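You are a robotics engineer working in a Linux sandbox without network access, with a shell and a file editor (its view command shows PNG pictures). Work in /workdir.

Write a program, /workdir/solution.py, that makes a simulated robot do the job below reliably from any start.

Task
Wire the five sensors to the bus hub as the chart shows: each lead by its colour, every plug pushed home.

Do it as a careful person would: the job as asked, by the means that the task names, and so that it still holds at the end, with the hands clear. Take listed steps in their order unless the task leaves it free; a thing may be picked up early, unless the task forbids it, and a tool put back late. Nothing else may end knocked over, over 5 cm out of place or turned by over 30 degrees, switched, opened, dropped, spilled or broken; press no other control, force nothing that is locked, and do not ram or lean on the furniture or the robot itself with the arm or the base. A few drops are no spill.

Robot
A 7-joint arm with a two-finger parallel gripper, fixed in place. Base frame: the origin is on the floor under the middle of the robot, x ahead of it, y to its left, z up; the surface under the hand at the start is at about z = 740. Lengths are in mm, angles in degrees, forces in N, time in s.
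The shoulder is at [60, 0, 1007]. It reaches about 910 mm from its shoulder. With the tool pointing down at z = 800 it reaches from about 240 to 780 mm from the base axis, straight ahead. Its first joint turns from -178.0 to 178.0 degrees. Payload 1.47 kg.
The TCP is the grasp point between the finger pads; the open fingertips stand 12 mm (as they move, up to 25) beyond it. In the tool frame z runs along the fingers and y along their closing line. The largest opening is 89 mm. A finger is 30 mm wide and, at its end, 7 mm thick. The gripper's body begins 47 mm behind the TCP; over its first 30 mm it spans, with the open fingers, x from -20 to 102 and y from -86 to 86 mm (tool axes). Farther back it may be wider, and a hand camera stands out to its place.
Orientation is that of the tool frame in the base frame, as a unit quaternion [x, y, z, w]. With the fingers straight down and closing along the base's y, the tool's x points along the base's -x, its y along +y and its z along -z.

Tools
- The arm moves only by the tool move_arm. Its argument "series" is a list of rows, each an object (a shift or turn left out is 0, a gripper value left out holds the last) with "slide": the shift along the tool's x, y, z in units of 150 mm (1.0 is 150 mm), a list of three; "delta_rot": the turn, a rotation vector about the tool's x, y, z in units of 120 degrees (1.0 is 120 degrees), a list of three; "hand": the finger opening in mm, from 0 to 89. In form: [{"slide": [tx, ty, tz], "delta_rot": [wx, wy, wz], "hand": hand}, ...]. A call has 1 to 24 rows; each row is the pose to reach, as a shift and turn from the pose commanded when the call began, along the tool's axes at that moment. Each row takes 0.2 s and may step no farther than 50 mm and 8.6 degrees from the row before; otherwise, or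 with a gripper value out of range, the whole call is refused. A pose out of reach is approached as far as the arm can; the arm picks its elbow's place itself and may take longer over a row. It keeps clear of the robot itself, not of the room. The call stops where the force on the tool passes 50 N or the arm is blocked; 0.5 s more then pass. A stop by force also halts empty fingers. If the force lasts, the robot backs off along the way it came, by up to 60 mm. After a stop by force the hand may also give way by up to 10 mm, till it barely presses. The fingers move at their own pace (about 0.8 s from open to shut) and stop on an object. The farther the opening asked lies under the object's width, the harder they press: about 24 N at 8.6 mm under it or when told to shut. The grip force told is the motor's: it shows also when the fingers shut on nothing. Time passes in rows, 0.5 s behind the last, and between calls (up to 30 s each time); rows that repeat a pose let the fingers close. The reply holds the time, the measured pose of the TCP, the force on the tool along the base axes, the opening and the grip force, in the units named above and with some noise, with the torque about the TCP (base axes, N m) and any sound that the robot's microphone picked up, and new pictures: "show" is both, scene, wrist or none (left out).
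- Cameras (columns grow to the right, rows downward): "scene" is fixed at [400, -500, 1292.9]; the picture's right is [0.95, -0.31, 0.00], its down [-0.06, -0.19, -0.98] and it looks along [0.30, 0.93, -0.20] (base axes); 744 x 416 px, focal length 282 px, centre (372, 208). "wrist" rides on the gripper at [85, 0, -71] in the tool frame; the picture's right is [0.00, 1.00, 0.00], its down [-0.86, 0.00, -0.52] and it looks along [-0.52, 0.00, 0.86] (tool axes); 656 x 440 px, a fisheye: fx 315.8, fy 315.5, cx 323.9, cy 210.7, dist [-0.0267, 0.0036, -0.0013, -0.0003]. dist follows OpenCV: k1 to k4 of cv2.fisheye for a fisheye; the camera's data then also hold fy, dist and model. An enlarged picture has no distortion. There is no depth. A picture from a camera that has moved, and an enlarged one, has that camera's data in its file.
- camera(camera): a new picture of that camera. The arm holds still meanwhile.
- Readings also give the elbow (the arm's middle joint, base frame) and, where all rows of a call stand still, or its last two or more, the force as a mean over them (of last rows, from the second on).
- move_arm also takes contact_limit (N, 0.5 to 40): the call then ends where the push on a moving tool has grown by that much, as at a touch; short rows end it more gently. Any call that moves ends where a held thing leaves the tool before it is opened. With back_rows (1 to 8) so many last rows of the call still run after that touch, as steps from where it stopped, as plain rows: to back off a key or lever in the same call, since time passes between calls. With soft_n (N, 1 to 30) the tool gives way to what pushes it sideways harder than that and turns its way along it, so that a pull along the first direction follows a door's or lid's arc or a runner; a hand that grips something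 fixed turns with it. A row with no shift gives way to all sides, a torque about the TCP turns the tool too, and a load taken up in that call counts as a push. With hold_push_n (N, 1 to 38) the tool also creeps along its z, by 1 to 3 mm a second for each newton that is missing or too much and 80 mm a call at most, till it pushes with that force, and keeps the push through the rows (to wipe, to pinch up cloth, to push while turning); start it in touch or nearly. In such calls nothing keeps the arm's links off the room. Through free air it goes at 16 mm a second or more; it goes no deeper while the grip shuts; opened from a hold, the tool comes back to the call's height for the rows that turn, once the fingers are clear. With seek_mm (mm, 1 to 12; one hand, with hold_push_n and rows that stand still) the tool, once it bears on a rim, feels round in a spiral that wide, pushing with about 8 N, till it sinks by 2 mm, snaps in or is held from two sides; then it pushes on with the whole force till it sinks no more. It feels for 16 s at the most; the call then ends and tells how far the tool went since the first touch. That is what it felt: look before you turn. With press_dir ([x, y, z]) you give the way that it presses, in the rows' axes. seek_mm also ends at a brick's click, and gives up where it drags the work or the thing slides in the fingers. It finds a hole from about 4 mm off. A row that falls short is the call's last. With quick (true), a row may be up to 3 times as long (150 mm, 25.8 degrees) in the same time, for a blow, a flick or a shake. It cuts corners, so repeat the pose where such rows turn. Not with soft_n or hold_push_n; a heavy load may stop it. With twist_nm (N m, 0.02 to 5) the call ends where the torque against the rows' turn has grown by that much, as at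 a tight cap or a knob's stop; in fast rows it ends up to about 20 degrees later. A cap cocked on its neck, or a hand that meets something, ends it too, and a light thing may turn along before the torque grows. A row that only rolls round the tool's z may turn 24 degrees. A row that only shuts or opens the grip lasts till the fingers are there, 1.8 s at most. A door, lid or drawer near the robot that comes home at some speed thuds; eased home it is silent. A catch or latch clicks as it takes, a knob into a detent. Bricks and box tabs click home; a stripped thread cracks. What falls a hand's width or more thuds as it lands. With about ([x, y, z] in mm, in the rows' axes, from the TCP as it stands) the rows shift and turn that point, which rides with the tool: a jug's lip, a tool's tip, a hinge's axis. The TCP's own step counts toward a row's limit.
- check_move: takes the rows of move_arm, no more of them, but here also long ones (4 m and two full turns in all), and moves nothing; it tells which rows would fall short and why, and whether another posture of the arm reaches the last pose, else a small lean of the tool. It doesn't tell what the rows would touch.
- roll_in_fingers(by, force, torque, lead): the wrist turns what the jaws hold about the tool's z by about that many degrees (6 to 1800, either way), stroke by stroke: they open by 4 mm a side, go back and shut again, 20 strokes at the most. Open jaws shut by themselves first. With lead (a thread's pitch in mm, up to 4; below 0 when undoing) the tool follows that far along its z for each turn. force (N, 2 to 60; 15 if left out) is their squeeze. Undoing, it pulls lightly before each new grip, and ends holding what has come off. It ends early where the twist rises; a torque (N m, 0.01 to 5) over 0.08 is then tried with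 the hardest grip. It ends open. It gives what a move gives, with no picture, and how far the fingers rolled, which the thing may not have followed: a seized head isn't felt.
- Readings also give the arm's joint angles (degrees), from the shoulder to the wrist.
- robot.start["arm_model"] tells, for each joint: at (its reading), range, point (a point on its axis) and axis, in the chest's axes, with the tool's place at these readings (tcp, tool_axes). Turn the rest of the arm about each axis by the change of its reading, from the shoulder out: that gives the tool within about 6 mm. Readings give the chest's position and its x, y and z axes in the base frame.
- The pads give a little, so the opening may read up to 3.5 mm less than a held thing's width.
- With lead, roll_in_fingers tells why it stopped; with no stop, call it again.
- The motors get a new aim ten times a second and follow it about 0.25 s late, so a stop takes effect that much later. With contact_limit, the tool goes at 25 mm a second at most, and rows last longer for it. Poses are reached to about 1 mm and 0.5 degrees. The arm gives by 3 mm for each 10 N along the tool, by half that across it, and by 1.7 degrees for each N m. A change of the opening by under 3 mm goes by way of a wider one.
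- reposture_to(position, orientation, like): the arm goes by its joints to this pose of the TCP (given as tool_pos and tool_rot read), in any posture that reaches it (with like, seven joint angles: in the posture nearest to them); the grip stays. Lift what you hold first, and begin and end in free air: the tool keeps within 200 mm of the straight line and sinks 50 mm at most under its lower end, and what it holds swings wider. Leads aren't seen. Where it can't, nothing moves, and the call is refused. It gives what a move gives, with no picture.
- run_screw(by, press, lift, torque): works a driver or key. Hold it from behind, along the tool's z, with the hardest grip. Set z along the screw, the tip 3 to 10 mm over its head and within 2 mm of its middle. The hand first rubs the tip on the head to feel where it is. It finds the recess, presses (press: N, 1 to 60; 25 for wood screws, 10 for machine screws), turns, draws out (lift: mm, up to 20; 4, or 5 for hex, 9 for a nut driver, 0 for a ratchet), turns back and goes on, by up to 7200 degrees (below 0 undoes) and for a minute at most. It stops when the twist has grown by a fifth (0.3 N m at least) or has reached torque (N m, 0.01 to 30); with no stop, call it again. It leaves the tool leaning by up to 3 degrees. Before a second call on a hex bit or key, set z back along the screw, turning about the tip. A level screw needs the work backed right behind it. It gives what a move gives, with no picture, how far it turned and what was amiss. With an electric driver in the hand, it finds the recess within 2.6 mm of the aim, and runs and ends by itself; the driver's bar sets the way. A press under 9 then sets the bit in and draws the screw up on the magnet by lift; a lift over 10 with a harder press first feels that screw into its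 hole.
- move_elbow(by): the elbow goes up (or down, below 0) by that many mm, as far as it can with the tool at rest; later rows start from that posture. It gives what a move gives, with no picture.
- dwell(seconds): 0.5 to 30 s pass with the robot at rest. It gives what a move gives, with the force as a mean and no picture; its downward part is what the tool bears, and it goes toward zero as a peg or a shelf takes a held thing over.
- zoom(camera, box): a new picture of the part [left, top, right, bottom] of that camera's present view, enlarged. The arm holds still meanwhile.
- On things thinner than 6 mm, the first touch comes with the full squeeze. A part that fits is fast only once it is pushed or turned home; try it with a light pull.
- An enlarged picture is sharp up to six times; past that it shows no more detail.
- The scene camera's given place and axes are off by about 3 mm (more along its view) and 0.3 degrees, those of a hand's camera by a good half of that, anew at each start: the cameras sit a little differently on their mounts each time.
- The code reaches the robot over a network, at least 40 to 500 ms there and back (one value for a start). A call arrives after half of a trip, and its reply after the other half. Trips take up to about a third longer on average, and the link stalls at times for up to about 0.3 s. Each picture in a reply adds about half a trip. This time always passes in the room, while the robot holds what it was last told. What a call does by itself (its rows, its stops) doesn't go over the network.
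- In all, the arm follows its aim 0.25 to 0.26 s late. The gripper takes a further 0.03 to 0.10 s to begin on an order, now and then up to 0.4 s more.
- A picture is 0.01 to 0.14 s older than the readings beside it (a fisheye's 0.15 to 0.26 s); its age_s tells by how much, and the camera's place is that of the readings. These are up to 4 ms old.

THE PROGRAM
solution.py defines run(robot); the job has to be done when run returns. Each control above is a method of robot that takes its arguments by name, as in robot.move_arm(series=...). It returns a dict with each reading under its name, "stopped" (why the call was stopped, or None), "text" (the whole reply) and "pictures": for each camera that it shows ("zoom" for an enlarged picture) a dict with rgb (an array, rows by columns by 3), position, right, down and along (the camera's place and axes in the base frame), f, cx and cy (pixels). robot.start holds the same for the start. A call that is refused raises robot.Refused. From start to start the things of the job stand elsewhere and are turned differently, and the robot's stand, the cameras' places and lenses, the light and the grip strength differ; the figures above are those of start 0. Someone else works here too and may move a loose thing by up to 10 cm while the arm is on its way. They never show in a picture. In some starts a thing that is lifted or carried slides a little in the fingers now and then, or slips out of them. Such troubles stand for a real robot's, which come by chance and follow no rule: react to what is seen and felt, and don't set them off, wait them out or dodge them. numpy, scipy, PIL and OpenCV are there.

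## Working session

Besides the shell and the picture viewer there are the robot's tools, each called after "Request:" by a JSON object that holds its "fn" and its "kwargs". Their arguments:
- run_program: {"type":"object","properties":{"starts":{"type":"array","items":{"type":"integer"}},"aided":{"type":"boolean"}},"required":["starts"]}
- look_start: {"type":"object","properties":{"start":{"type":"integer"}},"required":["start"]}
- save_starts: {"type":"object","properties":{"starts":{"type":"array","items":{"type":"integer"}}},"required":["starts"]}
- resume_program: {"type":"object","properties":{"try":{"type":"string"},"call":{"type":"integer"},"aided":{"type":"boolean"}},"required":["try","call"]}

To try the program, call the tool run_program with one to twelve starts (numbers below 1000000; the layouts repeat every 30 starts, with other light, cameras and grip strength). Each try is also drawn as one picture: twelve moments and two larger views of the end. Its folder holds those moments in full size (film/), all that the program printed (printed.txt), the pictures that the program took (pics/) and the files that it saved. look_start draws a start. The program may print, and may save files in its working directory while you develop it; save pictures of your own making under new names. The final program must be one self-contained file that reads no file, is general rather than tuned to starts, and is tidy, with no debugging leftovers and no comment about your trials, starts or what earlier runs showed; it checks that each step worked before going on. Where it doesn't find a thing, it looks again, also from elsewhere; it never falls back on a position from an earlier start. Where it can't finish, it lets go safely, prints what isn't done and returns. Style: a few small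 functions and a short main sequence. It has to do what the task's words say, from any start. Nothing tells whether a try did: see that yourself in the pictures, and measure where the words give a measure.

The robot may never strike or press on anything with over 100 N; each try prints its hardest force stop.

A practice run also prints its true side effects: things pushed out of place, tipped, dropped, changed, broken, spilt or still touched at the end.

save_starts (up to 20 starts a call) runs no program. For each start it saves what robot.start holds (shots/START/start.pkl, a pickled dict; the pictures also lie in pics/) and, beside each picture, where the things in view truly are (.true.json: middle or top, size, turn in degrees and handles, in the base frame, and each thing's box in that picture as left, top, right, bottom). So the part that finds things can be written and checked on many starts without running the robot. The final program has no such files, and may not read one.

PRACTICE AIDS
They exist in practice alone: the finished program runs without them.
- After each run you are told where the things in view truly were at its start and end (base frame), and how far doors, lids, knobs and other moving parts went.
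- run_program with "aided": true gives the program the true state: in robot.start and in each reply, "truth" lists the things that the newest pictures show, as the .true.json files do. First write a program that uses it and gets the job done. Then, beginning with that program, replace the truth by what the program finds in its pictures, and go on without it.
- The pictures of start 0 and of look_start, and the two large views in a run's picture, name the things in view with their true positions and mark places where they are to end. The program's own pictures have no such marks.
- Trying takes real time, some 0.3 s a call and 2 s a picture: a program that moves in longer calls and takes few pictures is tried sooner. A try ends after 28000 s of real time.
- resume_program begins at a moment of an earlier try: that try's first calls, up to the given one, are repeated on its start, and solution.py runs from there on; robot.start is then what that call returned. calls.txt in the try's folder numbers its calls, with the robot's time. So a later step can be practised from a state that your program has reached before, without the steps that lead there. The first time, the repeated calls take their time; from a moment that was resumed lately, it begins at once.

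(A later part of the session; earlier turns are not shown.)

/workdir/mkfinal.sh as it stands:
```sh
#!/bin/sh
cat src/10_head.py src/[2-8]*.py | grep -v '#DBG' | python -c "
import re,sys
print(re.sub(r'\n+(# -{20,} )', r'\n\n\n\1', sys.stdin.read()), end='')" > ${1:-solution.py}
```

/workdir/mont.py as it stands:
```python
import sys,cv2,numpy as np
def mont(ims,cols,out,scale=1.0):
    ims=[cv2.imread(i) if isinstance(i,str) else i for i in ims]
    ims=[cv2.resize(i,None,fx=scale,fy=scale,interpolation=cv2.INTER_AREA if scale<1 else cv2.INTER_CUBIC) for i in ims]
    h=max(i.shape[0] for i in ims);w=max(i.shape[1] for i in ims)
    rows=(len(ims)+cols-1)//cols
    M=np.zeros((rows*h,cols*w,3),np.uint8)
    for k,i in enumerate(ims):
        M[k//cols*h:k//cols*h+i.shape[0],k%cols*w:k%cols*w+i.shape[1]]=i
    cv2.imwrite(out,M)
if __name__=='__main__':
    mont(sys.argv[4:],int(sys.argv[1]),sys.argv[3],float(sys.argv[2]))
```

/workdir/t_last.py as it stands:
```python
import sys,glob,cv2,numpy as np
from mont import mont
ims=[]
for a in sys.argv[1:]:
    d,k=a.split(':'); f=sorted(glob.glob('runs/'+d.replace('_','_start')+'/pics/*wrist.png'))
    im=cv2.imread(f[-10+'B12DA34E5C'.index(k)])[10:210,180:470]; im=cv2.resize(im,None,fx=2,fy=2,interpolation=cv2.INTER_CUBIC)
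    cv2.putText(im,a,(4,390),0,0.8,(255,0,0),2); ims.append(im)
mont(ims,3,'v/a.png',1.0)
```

Request:
{"fn": "run_program", "kwargs": {"starts": [1,5,7,11,15,19,22,27]}}

```text
start 1: the program ran to its end; ended at 1232 s after 632 calls; force stops 0; side effects: none; picture: runs/030_start1/film.png
truly, at the start (base frame, mm): red lead middle [197.0, 545.0, 742.0]; red plug middle [296.0, 629.0, 746.0], turned -61.0 degrees; red plug middle [320.0, 587.0, 746.0], turned -61.0 degrees; yellow lead middle [432.0, 321.0, 742.0]; yellow plug middle [548.0, 380.0, 746.0], turned -74.0 degrees; yellow plug middle [561.0, 334.0, 746.0], turned -74.0 degrees; green lead middle [338.0, 356.0, 742.0]; green plug middle [431.0, 446.0, 746.0], turned -56.0 degrees; green plug middle [457.0, 406.0, 746.0], turned -56.0 degrees; blue lead middle [98.0, 613.0, 742.0]; blue plug middle [147.0, 734.0, 746.0], turned -33.0 degrees; blue plug middle [187.0, 708.0, 746.0], turned -33.0 degrees; black lead middle [249.0, 427.0, 742.0]; black plug middle [333.0, 526.0, 746.0], turned -51.0 degrees; black plug middle [363.0, 488.0, 746.0], turned -51.0 degrees
truly, at the end (base frame, mm): red lead middle [202.0, 579.0, 754.0]; red plug middle [260.0, 699.0, 772.0], turned -45.0 degrees; red plug middle [317.0, 642.0, 772.0], turned -45.0 degrees; yellow lead middle [355.0, 451.0, 756.0]; yellow plug middle [342.0, 617.0, 772.0], turned -45.0 degrees; yellow plug middle [522.0, 437.0, 772.0], turned -45.0 degrees; green lead middle [209.0, 587.0, 757.0]; green plug middle [211.0, 748.0, 772.0], turned -45.0 degrees; green plug middle [366.0, 593.0, 772.0], turned -45.0 degrees; blue lead middle [403.0, 401.0, 757.0]; blue plug middle [391.0, 568.0, 772.0], turned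 -45.0 degrees; blue plug middle [571.0, 387.0, 772.0], turned -45.0 degrees; black lead middle [357.0, 425.0, 753.0]; black plug middle [416.0, 543.0, 772.0], turned -45.0 degrees; black plug middle [472.0, 486.0, 772.0], turned -45.0 degrees
The green lead didn't get to its lane at this attempt.
The yellow plug for port 2 didn't go in at this attempt.
The green plug for port 3 didn't go in at this attempt.
The blue plug for port 4 didn't go in at this attempt.
All ten plugs are home.

start 5: the program ran to its end; ended at 1288 s after 692 calls; force stops 0; side effects: none; picture: runs/030_start5/film.png
truly, at the start (base frame, mm): red lead middle [207.0, 441.0, 743.0]; red plug middle [228.0, 569.0, 746.0], turned -22.0 degrees; red plug middle [274.0, 552.0, 746.0], turned -17.0 degrees; yellow lead middle [328.0, 207.0, 741.0]; yellow plug middle [378.0, 326.0, 746.0], turned -34.0 degrees; yellow plug middle [418.0, 300.0, 746.0], turned -34.0 degrees; green lead middle [321.0, 387.0, 742.0]; green plug middle [419.0, 472.0, 746.0], turned -60.0 degrees; green plug middle [443.0, 431.0, 746.0], turned -60.0 degrees; blue lead middle [77.0, 623.0, 742.0]; blue plug middle [137.0, 738.0, 746.0], turned -38.0 degrees; blue plug middle [175.0, 708.0, 746.0], turned -38.0 degrees; black lead middle [251.0, 478.0, 744.0]; black plug middle [343.0, 582.0, 746.0], turned -51.0 degrees; black plug middle [361.0, 527.0, 746.0], turned -43.0 degrees
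truly, at the end (base frame, mm): red lead middle [194.0, 602.0, 755.0]; red plug middle [316.0, 642.0, 772.0], turned -45.0 degrees; red plug middle [260.0, 699.0, 772.0], turned -45.0 degrees; yellow lead middle [355.0, 451.0, 757.0]; yellow plug middle [342.0, 617.0, 772.0], turned -45.0 degrees; yellow plug middle [522.0, 437.0, 772.0], turned -45.0 degrees; green lead middle [208.0, 588.0, 757.0]; green plug middle [211.0, 748.0, 772.0], turned -45.0 degrees; green plug middle [366.0, 593.0, 772.0], turned -45.0 degrees; blue lead middle [403.0, 402.0, 757.0]; blue plug middle [391.0, 568.0, 772.0], turned -45.0 degrees; blue plug middle [571.0, 388.0, 772.0], turned -45.0 degrees; black lead middle [351.0, 432.0, 755.0]; black plug middle [472.0, 486.0, 772.0], turned 135.0 degrees; black plug middle [416.0, 543.0, 772.0], turned 135.0 degrees
The red lead didn't get to its lane at this attempt.
Something was heard to fall.
The black plug for port C didn't go in at this attempt.
The black plug for port C didn't go in at this attempt.
The black plug for port 5 didn't go in at this attempt.
All ten plugs are home.

start 7: the program ran to its end; ended at 2308 s after 1070 calls; force stops 0; side effects: none; picture: runs/030_start7/film.png
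truly, at the start (base frame, mm): red lead middle [285.0, 424.0, 742.0]; red plug middle [309.0, 552.0, 746.0], turned -21.0 degrees; red plug middle [354.0, 534.0, 746.0], turned -21.0 degrees; yellow lead middle [471.0, 220.0, 742.0]; yellow plug middle [558.0, 316.0, 746.0], turned -53.0 degrees; yellow plug middle [588.0, 278.0, 746.0], turned -53.0 degrees; green lead middle [258.0, 281.0, 742.0]; green plug middle [339.0, 383.0, 746.0], turned -49.0 degrees; green plug middle [370.0, 346.0, 746.0], turned -49.0 degrees; blue lead middle [159.0, 494.0, 742.0]; blue plug middle [191.0, 620.0, 746.0], turned -25.0 degrees; blue plug middle [235.0, 600.0, 746.0], turned -25.0 degrees; black lead middle [365.0, 362.0, 746.0]; black plug middle [379.0, 489.0, 746.0], turned -15.0 degrees; black plug middle [425.0, 476.0, 746.0], turned -15.0 degrees
truly, at the end (base frame, mm): red lead middle [274.0, 508.0, 754.0]; red plug middle [331.0, 628.0, 772.0], turned -45.0 degrees; red plug middle [387.0, 571.0, 772.0], turned -45.0 degrees; yellow lead middle [425.0, 379.0, 757.0]; yellow plug middle [412.0, 546.0, 772.0], turned -45.0 degrees; yellow plug middle [592.0, 366.0, 772.0], turned -45.0 degrees; green lead middle [279.0, 517.0, 758.0]; green plug middle [281.0, 677.0, 772.0], turned -45.0 degrees; green plug middle [437.0, 522.0, 772.0], turned -45.0 degrees; blue lead middle [474.0, 330.0, 758.0]; blue plug middle [462.0, 497.0, 772.0], turned -45.0 degrees; blue plug middle [642.0, 317.0, 772.0], turned -45.0 degrees; black lead middle [435.0, 349.0, 754.0]; black plug middle [486.0, 472.0, 772.0], turned -45.0 degrees; black plug middle [543.0, 415.0, 772.0], turned -45.0 degrees
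The red plug for port B didn't go in at this attempt.
The yellow plug for port 2 didn't go in at this attempt.
The yellow lead didn't get to its lane at this attempt.
The yellow lead didn't get to its lane at this attempt.
The yellow lead didn't get to its lane at this attempt.
The yellow lead didn't get to its lane at this attempt.
The yellow lead didn't get to its lane at this attempt.
The yellow lead didn't get to its lane at this attempt.
The yellow plug for port 2 didn't go in at this attempt.
The yellow plug for port 2 didn't go in at this attempt.
The yellow plug for port 2 didn't go in at this attempt.
The yellow plug for port 2 didn't go in at this attempt.
The blue lead didn't get to its lane at this attempt.
The green plug for port A didn't go in at this attempt.
All ten plugs are home.

start 11: the program ran to its end; ended at 1410 s after 704 calls; force stops 0; side effects: none; picture: runs/030_start11/film.png
truly, at the start (base frame, mm): red lead middle [94.0, 491.0, 744.0]; red plug middle [202.0, 567.0, 746.0], turned -55.0 degrees; red plug middle [215.0, 520.0, 746.0], turned -63.0 degrees; yellow lead middle [396.0, 230.0, 742.0]; yellow plug middle [487.0, 323.0, 746.0], turned -55.0 degrees; yellow plug middle [515.0, 284.0, 746.0], turned -55.0 degrees; green lead middle [268.0, 328.0, 742.0]; green plug middle [353.0, 427.0, 746.0], turned -51.0 degrees; green plug middle [383.0, 389.0, 746.0], turned -51.0 degrees; blue lead middle [105.0, 468.0, 743.0]; blue plug middle [97.0, 598.0, 746.0], turned -13.0 degrees; blue plug middle [146.0, 592.0, 746.0], turned -8.0 degrees; black lead middle [247.0, 436.0, 742.0]; black plug middle [312.0, 549.0, 746.0], turned -40.0 degrees; black plug middle [348.0, 518.0, 746.0], turned -40.0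 degrees; orange brush block middle [-25.0, 718.0, 777.0], turned -45.0 degrees
truly, at the end (base frame, mm): red lead middle [165.0, 545.0, 759.0]; red plug middle [281.0, 607.0, 772.0], turned 135.0 degrees; red plug middle [225.0, 663.0, 772.0], turned 135.0 degrees; yellow lead middle [319.0, 415.0, 756.0]; yellow plug middle [306.0, 582.0, 772.0], turned -45.0 degrees; yellow plug middle [486.0, 402.0, 772.0], turned -45.0 degrees; green lead middle [173.0, 553.0, 755.0]; green plug middle [175.0, 713.0, 772.0], turned -45.0 degrees; green plug middle [331.0, 557.0, 772.0], turned -45.0 degrees; blue lead middle [368.0, 366.0, 756.0]; blue plug middle [356.0, 532.0, 772.0], turned -45.0 degrees; blue plug middle [536.0, 352.0, 772.0], turned -45.0 degrees; black lead middle [321.0, 390.0, 752.0]; black plug middle [380.0, 508.0, 772.0], turned -45.0 degrees; black plug middle [437.0, 451.0, 772.0], turned -45.0 degrees
The yellow plug for port 2 didn't go in at this attempt.
The yellow plug for port D didn't go in at this attempt.
The green plug for port 3 didn't go in at this attempt.
The blue plug for port 4 didn't go in at this attempt.
All ten plugs are home.

start 15: the program ran to its end; ended at 927 s after 472 calls; force stops 0; side effects: none; picture: runs/030_start15/film.png
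truly, at the start (base frame, mm): red lead middle [194.0, 476.0, 742.0]; red plug middle [224.0, 602.0, 746.0], turned -24.0 degrees; red plug middle [268.0, 583.0, 746.0], turned -24.0 degrees; yellow lead middle [305.0, 318.0, 743.0]; yellow plug middle [427.0, 368.0, 746.0], turned -76.0 degrees; yellow plug middle [432.0, 322.0, 746.0], turned -73.0 degrees; green lead middle [268.0, 351.0, 743.0]; green plug middle [346.0, 455.0, 746.0], turned -48.0 degrees; green plug middle [379.0, 419.0, 746.0], turned -49.0 degrees; blue lead middle [-3.0, 550.0, 742.0]; blue plug middle [89.0, 642.0, 746.0], turned -56.0 degrees; blue plug middle [116.0, 602.0, 746.0], turned -56.0 degrees; black lead middle [185.0, 397.0, 743.0]; black plug middle [256.0, 505.0, 746.0], turned -44.0 degrees; black plug middle [292.0, 472.0, 746.0], turned -44.0 degrees
truly, at the end (base frame, mm): red lead middle [167.0, 544.0, 754.0]; red plug middle [225.0, 663.0, 772.0], turned -45.0 degrees; red plug middle [281.0, 607.0, 772.0], turned -45.0 degrees; yellow lead middle [320.0, 418.0, 754.0]; yellow plug middle [306.0, 582.0, 772.0], turned -64.0 degrees; yellow plug middle [486.0, 401.0, 772.0], turned -45.0 degrees; green lead middle [174.0, 551.0, 758.0]; green plug middle [175.0, 713.0, 772.0], turned -45.0 degrees; green plug middle [331.0, 557.0, 772.0], turned -45.0 degrees; blue lead middle [368.0, 366.0, 757.0]; blue plug middle [356.0, 532.0, 772.0], turned -45.0 degrees; blue plug middle [536.0, 352.0, 772.0], turned -45.0 degrees; black lead middle [317.0, 394.0, 755.0]; black plug middle [380.0, 508.0, 772.0], turned -45.0 degrees; black plug middle [437.0, 451.0, 772.0], turned -45.0 degrees
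All ten plugs are home.

start 19: the program ran to its end; ended at 1433 s after 787 calls; force stops 0; side effects: none; picture: runs/030_start19/film.png
truly, at the start (base frame, mm): red lead middle [182.0, 475.0, 742.0]; red plug middle [271.0, 569.0, 746.0], turned -54.0 degrees; red plug middle [299.0, 530.0, 746.0], turned -54.0 degrees; yellow lead middle [503.0, 176.0, 742.0]; yellow plug middle [550.0, 297.0, 746.0], turned -32.0 degrees; yellow plug middle [591.0, 272.0, 746.0], turned -32.0 degrees; green lead middle [361.0, 209.0, 742.0]; green plug middle [371.0, 338.0, 746.0], turned -15.0 degrees; green plug middle [418.0, 326.0, 746.0], turned -15.0 degrees; blue lead middle [112.0, 559.0, 742.0]; blue plug middle [169.0, 676.0, 746.0], turned -37.0 degrees; blue plug middle [208.0, 647.0, 746.0], turned -37.0 degrees; black lead middle [268.0, 413.0, 742.0]; black plug middle [370.0, 494.0, 746.0], turned -62.0 degrees; black plug middle [392.0, 452.0, 746.0], turned -62.0 degrees; orange brush block middle [11.0, 682.0, 777.0], turned -45.0 degrees
truly, at the end (base frame, mm): red lead middle [202.0, 509.0, 754.0]; red plug middle [260.0, 628.0, 772.0], turned -45.0 degrees; red plug middle [317.0, 571.0, 772.0], turned -45.0 degrees; yellow lead middle [354.0, 380.0, 757.0]; yellow plug middle [342.0, 547.0, 772.0], turned -45.0 degrees; yellow plug middle [522.0, 366.0, 772.0], turned -45.0 degrees; green lead middle [208.0, 516.0, 757.0]; green plug middle [211.0, 677.0, 772.0], turned -45.0 degrees; green plug middle [366.0, 522.0, 772.0], turned -45.0 degrees; blue lead middle [405.0, 330.0, 756.0]; blue plug middle [391.0, 497.0, 772.0], turned -45.0 degrees; blue plug middle [571.0, 317.0, 772.0], turned -45.0 degrees; black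 lead middle [354.0, 357.0, 753.0]; black plug middle [416.0, 472.0, 772.0], turned -45.0 degrees; black plug middle [472.0, 416.0, 772.0], turned -45.0 degrees
The red plug for port 1 didn't go in at this attempt.
The black plug for port C didn't go in at this attempt.
The yellow plug for port 2 didn't go in at this attempt.
The yellow lead didn't get to its lane at this attempt.
The yellow plug for port 2 didn't go in at this attempt.
All ten plugs are home.

start 22: the program ran to its end; ended at 2015 s after 944 calls; force stops 0; side effects: none; picture: runs/030_start22/film.png
truly, at the start (base frame, mm): red lead middle [213.0, 419.0, 744.0]; red plug middle [328.0, 476.0, 746.0], turned -69.0 degrees; red plug middle [342.0, 430.0, 746.0], turned -76.0 degrees; yellow lead middle [482.0, 141.0, 743.0]; yellow plug middle [573.0, 229.0, 746.0], turned -60.0 degrees; yellow plug middle [604.0, 192.0, 746.0], turned -58.0 degrees; green lead middle [457.0, 220.0, 744.0]; green plug middle [503.0, 344.0, 746.0], turned -30.0 degrees; green plug middle [541.0, 315.0, 746.0], turned -31.0 degrees; blue lead middle [184.0, 495.0, 744.0]; blue plug middle [256.0, 605.0, 746.0], turned -44.0 degrees; blue plug middle [289.0, 570.0, 746.0], turned -45.0 degrees; black lead middle [301.0, 373.0, 742.0]; black plug middle [407.0, 450.0, 746.0], turned -69.0 degrees; black plug middle [424.0, 405.0, 746.0], turned -69.0 degrees; orange brush block middle [81.0, 612.0, 777.0], turned -45.0 degrees
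truly, at the end (base frame, mm): red lead middle [272.0, 439.0, 754.0]; red plug middle [331.0, 557.0, 772.0], turned -45.0 degrees; red plug middle [387.0, 501.0, 772.0], turned -45.0 degrees; yellow lead middle [422.0, 310.0, 757.0]; yellow plug middle [412.0, 476.0, 772.0], turned -45.0 degrees; yellow plug middle [592.0, 295.0, 772.0], turned -45.0 degrees; green lead middle [282.0, 445.0, 760.0]; green plug middle [437.0, 451.0, 772.0], turned 135.0 degrees; green plug middle [281.0, 607.0, 772.0], turned 135.0 degrees; blue lead middle [474.0, 259.0, 758.0]; blue plug middle [462.0, 426.0, 772.0], turned -45.0 degrees; blue plug middle [642.0, 246.0, 772.0], turned -45.0 degrees; black lead middle [434.0, 278.0, 753.0]; black plug middle [486.0, 402.0, 772.0], turned -45.0 degrees; black plug middle [543.0, 345.0, 772.0], turned -45.0 degrees
Something was heard to fall.
The yellow lead didn't get to its lane at this attempt.
Something was heard to fall.
The green lead didn't get to its lane at this attempt.
Something was heard to fall.
The black plug for port C didn't go in at this attempt.
The yellow plug for port 2 didn't go in at this attempt.
The yellow plug for port D didn't go in at this attempt.
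The yellow plug for port D didn't go in at this attempt.
All ten plugs are home.

start 27: the program ran to its end; ended at 1669 s after 852 calls; force stops 0; side effects: none; picture: runs/030_start27/film.png
truly, at the start (base frame, mm): red lead middle [142.0, 453.0, 742.0]; red plug middle [187.0, 575.0, 746.0], turned -31.0 degrees; red plug middle [229.0, 550.0, 746.0], turned -31.0 degrees; yellow lead middle [358.0, 265.0, 743.0]; yellow plug middle [475.0, 323.0, 746.0], turned -73.0 degrees; yellow plug middle [487.0, 276.0, 746.0], turned -70.0 degrees; green lead middle [366.0, 273.0, 744.0]; green plug middle [383.0, 402.0, 746.0], turned -20.0 degrees; green plug middle [429.0, 387.0, 746.0], turned -21.0 degrees; blue lead middle [3.0, 545.0, 742.0]; blue plug middle [102.0, 629.0, 746.0], turned -60.0 degrees; blue plug middle [126.0, 588.0, 746.0], turned -60.0 degrees; black lead middle [226.0, 370.0, 742.0]; black plug middle [300.0, 477.0, 746.0], turned -45.0 degrees; black plug middle [334.0, 443.0, 746.0], turned -45.0 degrees
truly, at the end (base frame, mm): red lead middle [165.0, 545.0, 754.0]; red plug middle [225.0, 663.0, 772.0], turned -45.0 degrees; red plug middle [281.0, 607.0, 772.0], turned -45.0 degrees; yellow lead middle [319.0, 419.0, 758.0]; yellow plug middle [486.0, 402.0, 772.0], turned 135.0 degrees; yellow plug middle [306.0, 582.0, 772.0], turned 135.0 degrees; green lead middle [174.0, 551.0, 757.0]; green plug middle [175.0, 713.0, 772.0], turned -45.0 degrees; green plug middle [331.0, 557.0, 772.0], turned -45.0 degrees; blue lead middle [369.0, 365.0, 757.0]; blue plug middle [356.0, 532.0, 772.0], turned -45.0 degrees; blue plug middle [536.0, 352.0, 772.0], turned -45.0 degrees; black lead middle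 [324.0, 387.0, 753.0]; black plug middle [380.0, 507.0, 772.0], turned -44.0 degrees; black plug middle [437.0, 451.0, 772.0], turned -45.0 degrees
The black plug for port C didn't go in at this attempt.
The black plug for port 5 didn't go in at this attempt.
The yellow plug for port 2 didn't go in at this attempt.
The yellow plug for port 2 didn't go in at this attempt.
The yellow plug for port 2 didn't go in at this attempt.
The blue plug for port 4 didn't go in at this attempt.
All ten plugs are home.
```

```bash
cd /workdir && python lg.py 030_7 030_15 030_19 | sed 's/ | [0-9]* plan [0-9. ]*//g'; grep -h -o 'pinch [0-9.]* [-0-9.]*' runs/030_*/log.txt | awk '{printf "%.1f/%.1f ", $2,$3}'; echo; python t_last.py 030_15:2 030_15:1 030_15:3
```

```text
030_start7  #6 rail [442.18,527.75,772.69,45.02,0.73,-1.2,0.22,0.24,-0.04,-0.24] 56 56 rms 0.18 #12| 70 bluL>-265,315 #13 3 [-150,307] 19b(-148+307j)^ dn3.0 pinch 2.3 3.41 #17| 158 redL>-112,315 #18 5 [-2,265] 20b(-3+265j)^ dn3.0 pinch 2.9 3.71 #22| 250 redR #23 @[-75,113]8^ snap #24 1:-1.0 #26 | 304 redL #27 @[-175,112]22 FAULT false left at 6.52 #28 B:5.5 UNPLUGGED #33 B:99.0(sc0.00,0.0) | 398 redL #34 @[-162,113]22^ snap #35 B:-1.0 #39| 463 greL>-112,315 #40 8 [35,393] -2b(38+392j) pinch 2.4 -8.89 #44| 557 blaR #45 @[27,53]30^ snap #46 C:-1.0 #47 | 607 blaL #48 @[-14,77]34^ snap #49 5:-1.0 #53| 672 yelL #54 @[229,72]-7 FAULT half^ left at 11.41 #59 2:99.0(sc0.40,8.0) #60 D:99.0(sc0.00,-0.0)| 743 yelL>233,315 #61 132 [74,218] -8b(75+219j)^ dn6.5 pinch 0.0 6.81 #66 2:99.0(sc0.39,8.0) #67 D:99.0(sc0.00,-0.0)| 796 yelL>233,315 #68 158 [89,217] 18b(75+219j)^ dn6.5 pinch 1.2 6.61 #73 2:99.0(sc0.40,8.0) #74 D:99.0(sc0.00,-0.0)| 847 yelL>233,315 #75 182 [97,215] 25b(75+220j)^ dn6.6 pinch 2.5 6.71^ carried False #80 2:99.0(sc0.40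,8.0) #81 D:99.0(sc0.00,-0.0)| 912 yelL>233,315 #82 129 [74,219] -15b(76+219j)^ dn6.3 pinch 0.0 6.41 #87 2:99.0(sc0.37,8.0) #88 D:99.0(sc0.00,-0.0)| 964 yelL>233,315 #89 126 [59,211] -50b(74+222j)^ dn6.4 pinch 0.0 6.31 #94 2:99.0(sc0.37,8.0) #95 D:99.0(sc0.00,-0.0)| 1016 yelL>233,315 #96 120 [53,202] -73b(72+221j)^ dn6.3 pinch 0.3 6.31 #101 2:99.0(sc0.37,8.0) #102 D:99.0(sc0.00,-0.0)| 1073 yelL>233,315 #103 28 [58,212] -49b(73+222j)^ dn3.2 pinch 2.3 4.31 #107| 1161 yelL #108 @[154,146]1 T159/22/3 shut 2.9 #113 2:99.0(sc0.00,0.0) #114 D:99.0(sc0.00,-0.0)| 1210 yelL #115 @[157,140]4 T90/22/3 TUG [99,64,41,31,26,30,44,73,119,158,189,233] [182,138,6]^ dn3.4 pinch 2.7 4.01 #120 2:99.0(sc0.00,0.0) #121 D:99.0(sc0.00,-0.0)| 1263 yelL #122 @[177,138]9 FAULT drop #127 2:99.0(sc0.00,0.0) #128 D:99.0(sc0.00,-0.0)| 1325 yelL>233,315 #129 2 [150,290] -2b(150+290j)^ dn3.2 pinch 2.8 4.21 #133| 1408 yelL #134 @[168,123]-2 T83/17/3 FAULT drop #139 2:99.0(sc0.00,0.0) #140 D:99.0(sc0.00,-0.0)| 1468 yelL>233,315 #141 2 [112,258] -6b(111+259j)^ dn3.1 pinch 2.8 3.11 FAULT lead #145| 1546 yelL #146 @[194,157]-0^ snap #147 2:-0.2 #148 | 1603 yelR #149 @[269,154]-66^ snap #150 D:-0.2 #154| 1665 bluL>310,315 #155 3 [-261,320] 3b(-263+320j)^ dn3.1 pinch 2.1 4.21 FAULT lead carried False #159| 1728 bluL>310,315 #160 24 [-145,391] 52b(-160+395j) pinch 2.5 -9.49 #164| 1836 greL>-265,315 #165 3 [-109,321] -3b(-107+321j)^ dn3.0 pinch 2.5 4.11 #171| 1932 greR #172 @[-220,117]9^^ snap #173 3:-0.5 #175 | 1995 greL #176 @[-304,117]65 FAULT half left at 5.81 #181 A:5.2^ snap #185| 2089 bluL>310,315 #186 2 [280,311] -28b(279+311j)^ dn3.2 pinch 1.9 3.81 #190| 2172 bluL #191 @[259,125]-6^ snap #192 4:-1.0 #193 | 2225 bluR #194 @[329,114]-65^ snap #195 E:-0.5 #196 B:-0.5 #197 1:-0.8 #198 2:-0.8 #199 D:-0.2 #200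 A:-0.8 #201 3:-0.2 #202 4:-0.8 #203 E:-0.8 #204 5:-0.5 #205 C:-0.5
030_start15  #6 rail [335.98,560.6,771.22,45.06,0.51,-0.28,-1.08,0.32,-0.25,-0.01] 57 57 rms 0.2 #12| 52 blaL>310,315 #13 4 [10,314] 5b(10+314j)^ dn5.3 pinch 1.9 6.38 FAULT lead #17| 131 redL #18 @[-105,57]21^ snap #19 B:-1.2 #20 | 172 redR #21 @[-62,37]3^ snap #22 1:-0.8 #26| 226 bluL>-112,315 refused #27 3 [-252,334] -13b(-253+335j)^ dn4.6 pinch 2.5 5.48 #31| 305 greL>-265,315 #32 22 [90,287] -17b(94+288j)^ dn4.6 pinch 2.6 5.58 #36| 397 yelL #37 @[129,44]-10^ snap #38 2:-0.8 #39 | 447 yelR #40 @[222,107]-57^ s1 10 seek snap #41 D:0.2 #45| 498 blaL #46 @[269,141]12^ snap #47 5:-1.0 #48 | 546 blaR #49 @[331,115]-57^ s1 11 seek snap #50 C:-0.5 #54| 609 bluL>310,315 #55 2 [-104,324] 5b(-106+325j)^ dn4.7 pinch 2.6 5.48 #59| 700 greR #60 @[-223,111]4^ snap #61 3:-1.0 #63 | 756 greL #64 @[-291,121]67^ snap #65 A:-1.0 #69| 805 bluL #70 @[267,117]-7^ snap #71 4:-1.0 #72 | 853 bluR #73 @[348,119]-71^ snap #74 E:-0.0 #75 B:-1.2 #76 1:-1.0 #77 2:-0.5 #78 D:-0.2 #79 A:-1.0 #80 3:-0.8 #81 4:-1.0 #82 E:-0.5 #83 5:-1.0 #84 C:-0.8
030_start19  #6 rail [372.1,526.19,771.34,45.0,1.3,1.95,-3.18,0.04,-0.3,-0.23] 54 54 rms 0.19 #12| 49 redL #13 @[-101,47]-9^ snap #14 B:-1.2 #15 | 94 redR #16 @[-54,55]-10 FAULT half left at 6.07 #21 1:5.5^ snap #25| 179 bluL>-150,315 #26 3 [-196,249] 8b(-195+248j)^ dn4.4 pinch 2.3 5.46 FAULT lead #30| 253 greL>-265,315 #31 9 [257,313] 21b(258+312j)^ dn4.2 pinch 3.1 4.16 #37| 360 blaR #38 @[65,44]-16 FAULT drop #45 5:99.0(sc0.00,-0.0) #46 C:99.0(sc0.00,-0.0)| 419 blaL>118,315 #47 6 [33,240] -1b(35+239j)^ dn4.5 pinch 2.6 5.56 #53| 503 blaL #54 @[81,112]-6 dn1.2^ snap #55 5:-0.8 #56 | 549 blaR #57 @[172,108]-16^ snap #58 C:-1.0 #64| 607 yelL>233,315 #65 11 [364,241] 26b(360+243j)^ dn4.6 pinch 3.3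 4.56 #71| 692 yelL #72 @[200,108]-7 FAULT drop #79 2:99.0(sc0.00,0.0) #80 D:99.0(sc0.00,-0.0)| 759 yelL>233,315 #81 1 [111,251] -3b(111+251j)^ dn4.6 pinch 2.5 5.26 FAULT lead carried False #88 2:99.0(sc0.00,0.0) #89 D:99.0(sc0.00,-0.0)| 822 yelL>233,315 #90 23 [122,293] 7b(106+293j)^ dn4.4 pinch 3.3 4.46 #96| 910 yelL #97 @[206,103]-7 FAULT half left at 7.55 #104 2:7.2^ seek snap #105 D:99.0(sc0.00,-0.0) #111 | 1028 yelR #112 @[271,136]-72^^ snap #113 D:-0.8 #119| 1092 bluL>310,315 #120 3 [-157,358] -11b(-158+356j) pinch 2.5 -10.14 #126| 1196 greR #127 @[-221,118]10^ snap #128 3:-1.0 #130 | 1255 greL #131 @[-280,124]66^ snap #132 A:-0.8 #136| 1311 bluL #137 @[233,135]11^ snap #138 4:-0.5 #139 | 1359 bluR #140 @[339,140]-69^ snap #141 E:-1.0 #142 B:-0.8 #143 1:-1.0 #144 2:-0.2 #145 D:-0.5 #146 A:-0.5 #147 3:-0.5 #148 4:-1.0 #149 E:-1.2 #150 5:-0.8 #151 C:-0.8
2.2/4.7 0.3/6.2 2.8/4.5 3.4/4.0 3.1/4.1 3.3/3.8 3.1/4.2 2.6/5.1 3.1/4.0 3.2/4.2 3.2/5.2 1.9/6.4 2.5/5.5 2.6/5.6 2.6/5.5 2.3/5.5 3.1/4.2 2.6/5.6 3.3/4.6 2.5/5.3 3.3/4.5 2.5/-10.1 3.2/3.5 3.0/3.9 3.3/3.5 2.8/3.6 2.8/4.7 2.6/4.7 2.5/-9.9 2.3/4.6 2.6/4.7 2.0/5.1 2.5/5.0 2.8/4.8 2.9/4.8 2.5/4.2 2.3/4.2 2.2/-9.6 1.8/4.7 2.4/-4.2 2.8/4.2 2.8/4.9 3.2/3.8 2.2/5.0 2.3/4.7 2.9/4.5 2.9/4.8 2.3/3.4 2.9/3.7 2.4/-8.9 0.0/6.8 1.2/6.6 2.5/6.7 0.0/6.4 0.0/6.3 0.3/6.3 2.3/4.3 2.7/4.0 2.8/4.2 2.8/3.1 2.1/4.2 2.5/-9.5 2.5/4.1 1.9/3.8 
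```

View /workdir/v/a.png

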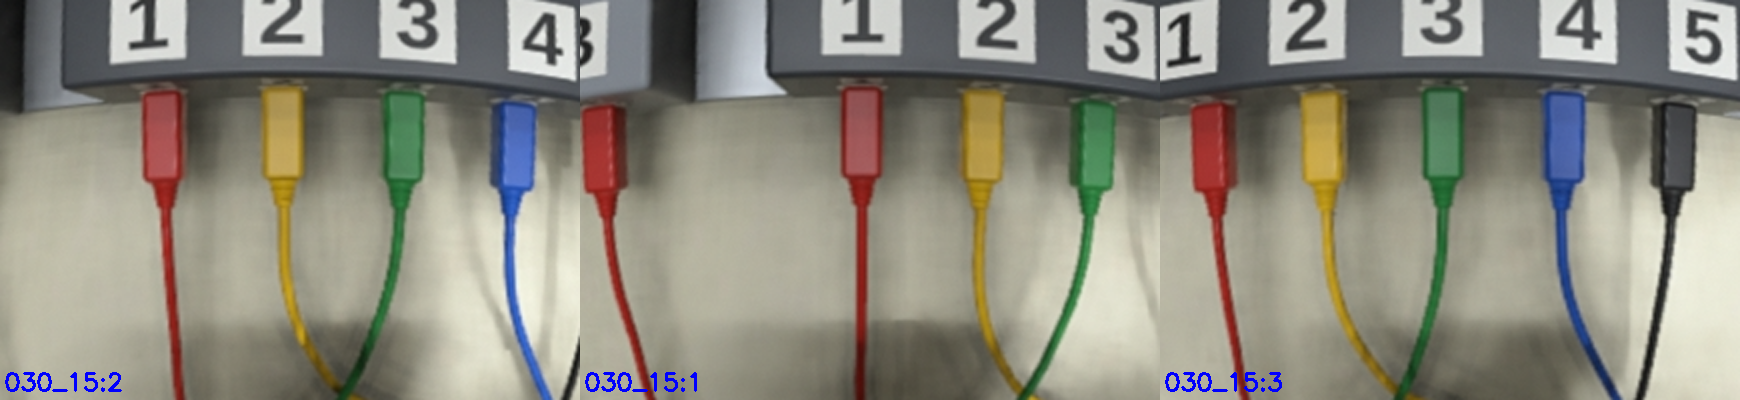

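```bash
cd /workdir && ./mkfinal.sh && python lint.py solution.py && cp solution.py final_v2.py && wc solution.py && grep -n "DBG\|import\|open(" solution.py
```

```text
unused top ['run']
Arm unused [] set()
Rail unused [] set()
Grip unused [] set()
Job unused [] set()
top_view unused {'layer'}
99 functions; longest [(23, 'spot_rail'), (24, 'loose_plugs'), (25, 'find_plugs'), (25, 'step_costs'), (26, 'lift_into_lane'), (27, 'fit_rail')]
 1117  6878 53074 solution.py
6:from collections import namedtuple
8:import cv2
9:import numpy as np
10:from scipy import ndimage
11:from scipy.optimize import least_squares
12:from scipy.spatial.transform import Rotation as Rot
```

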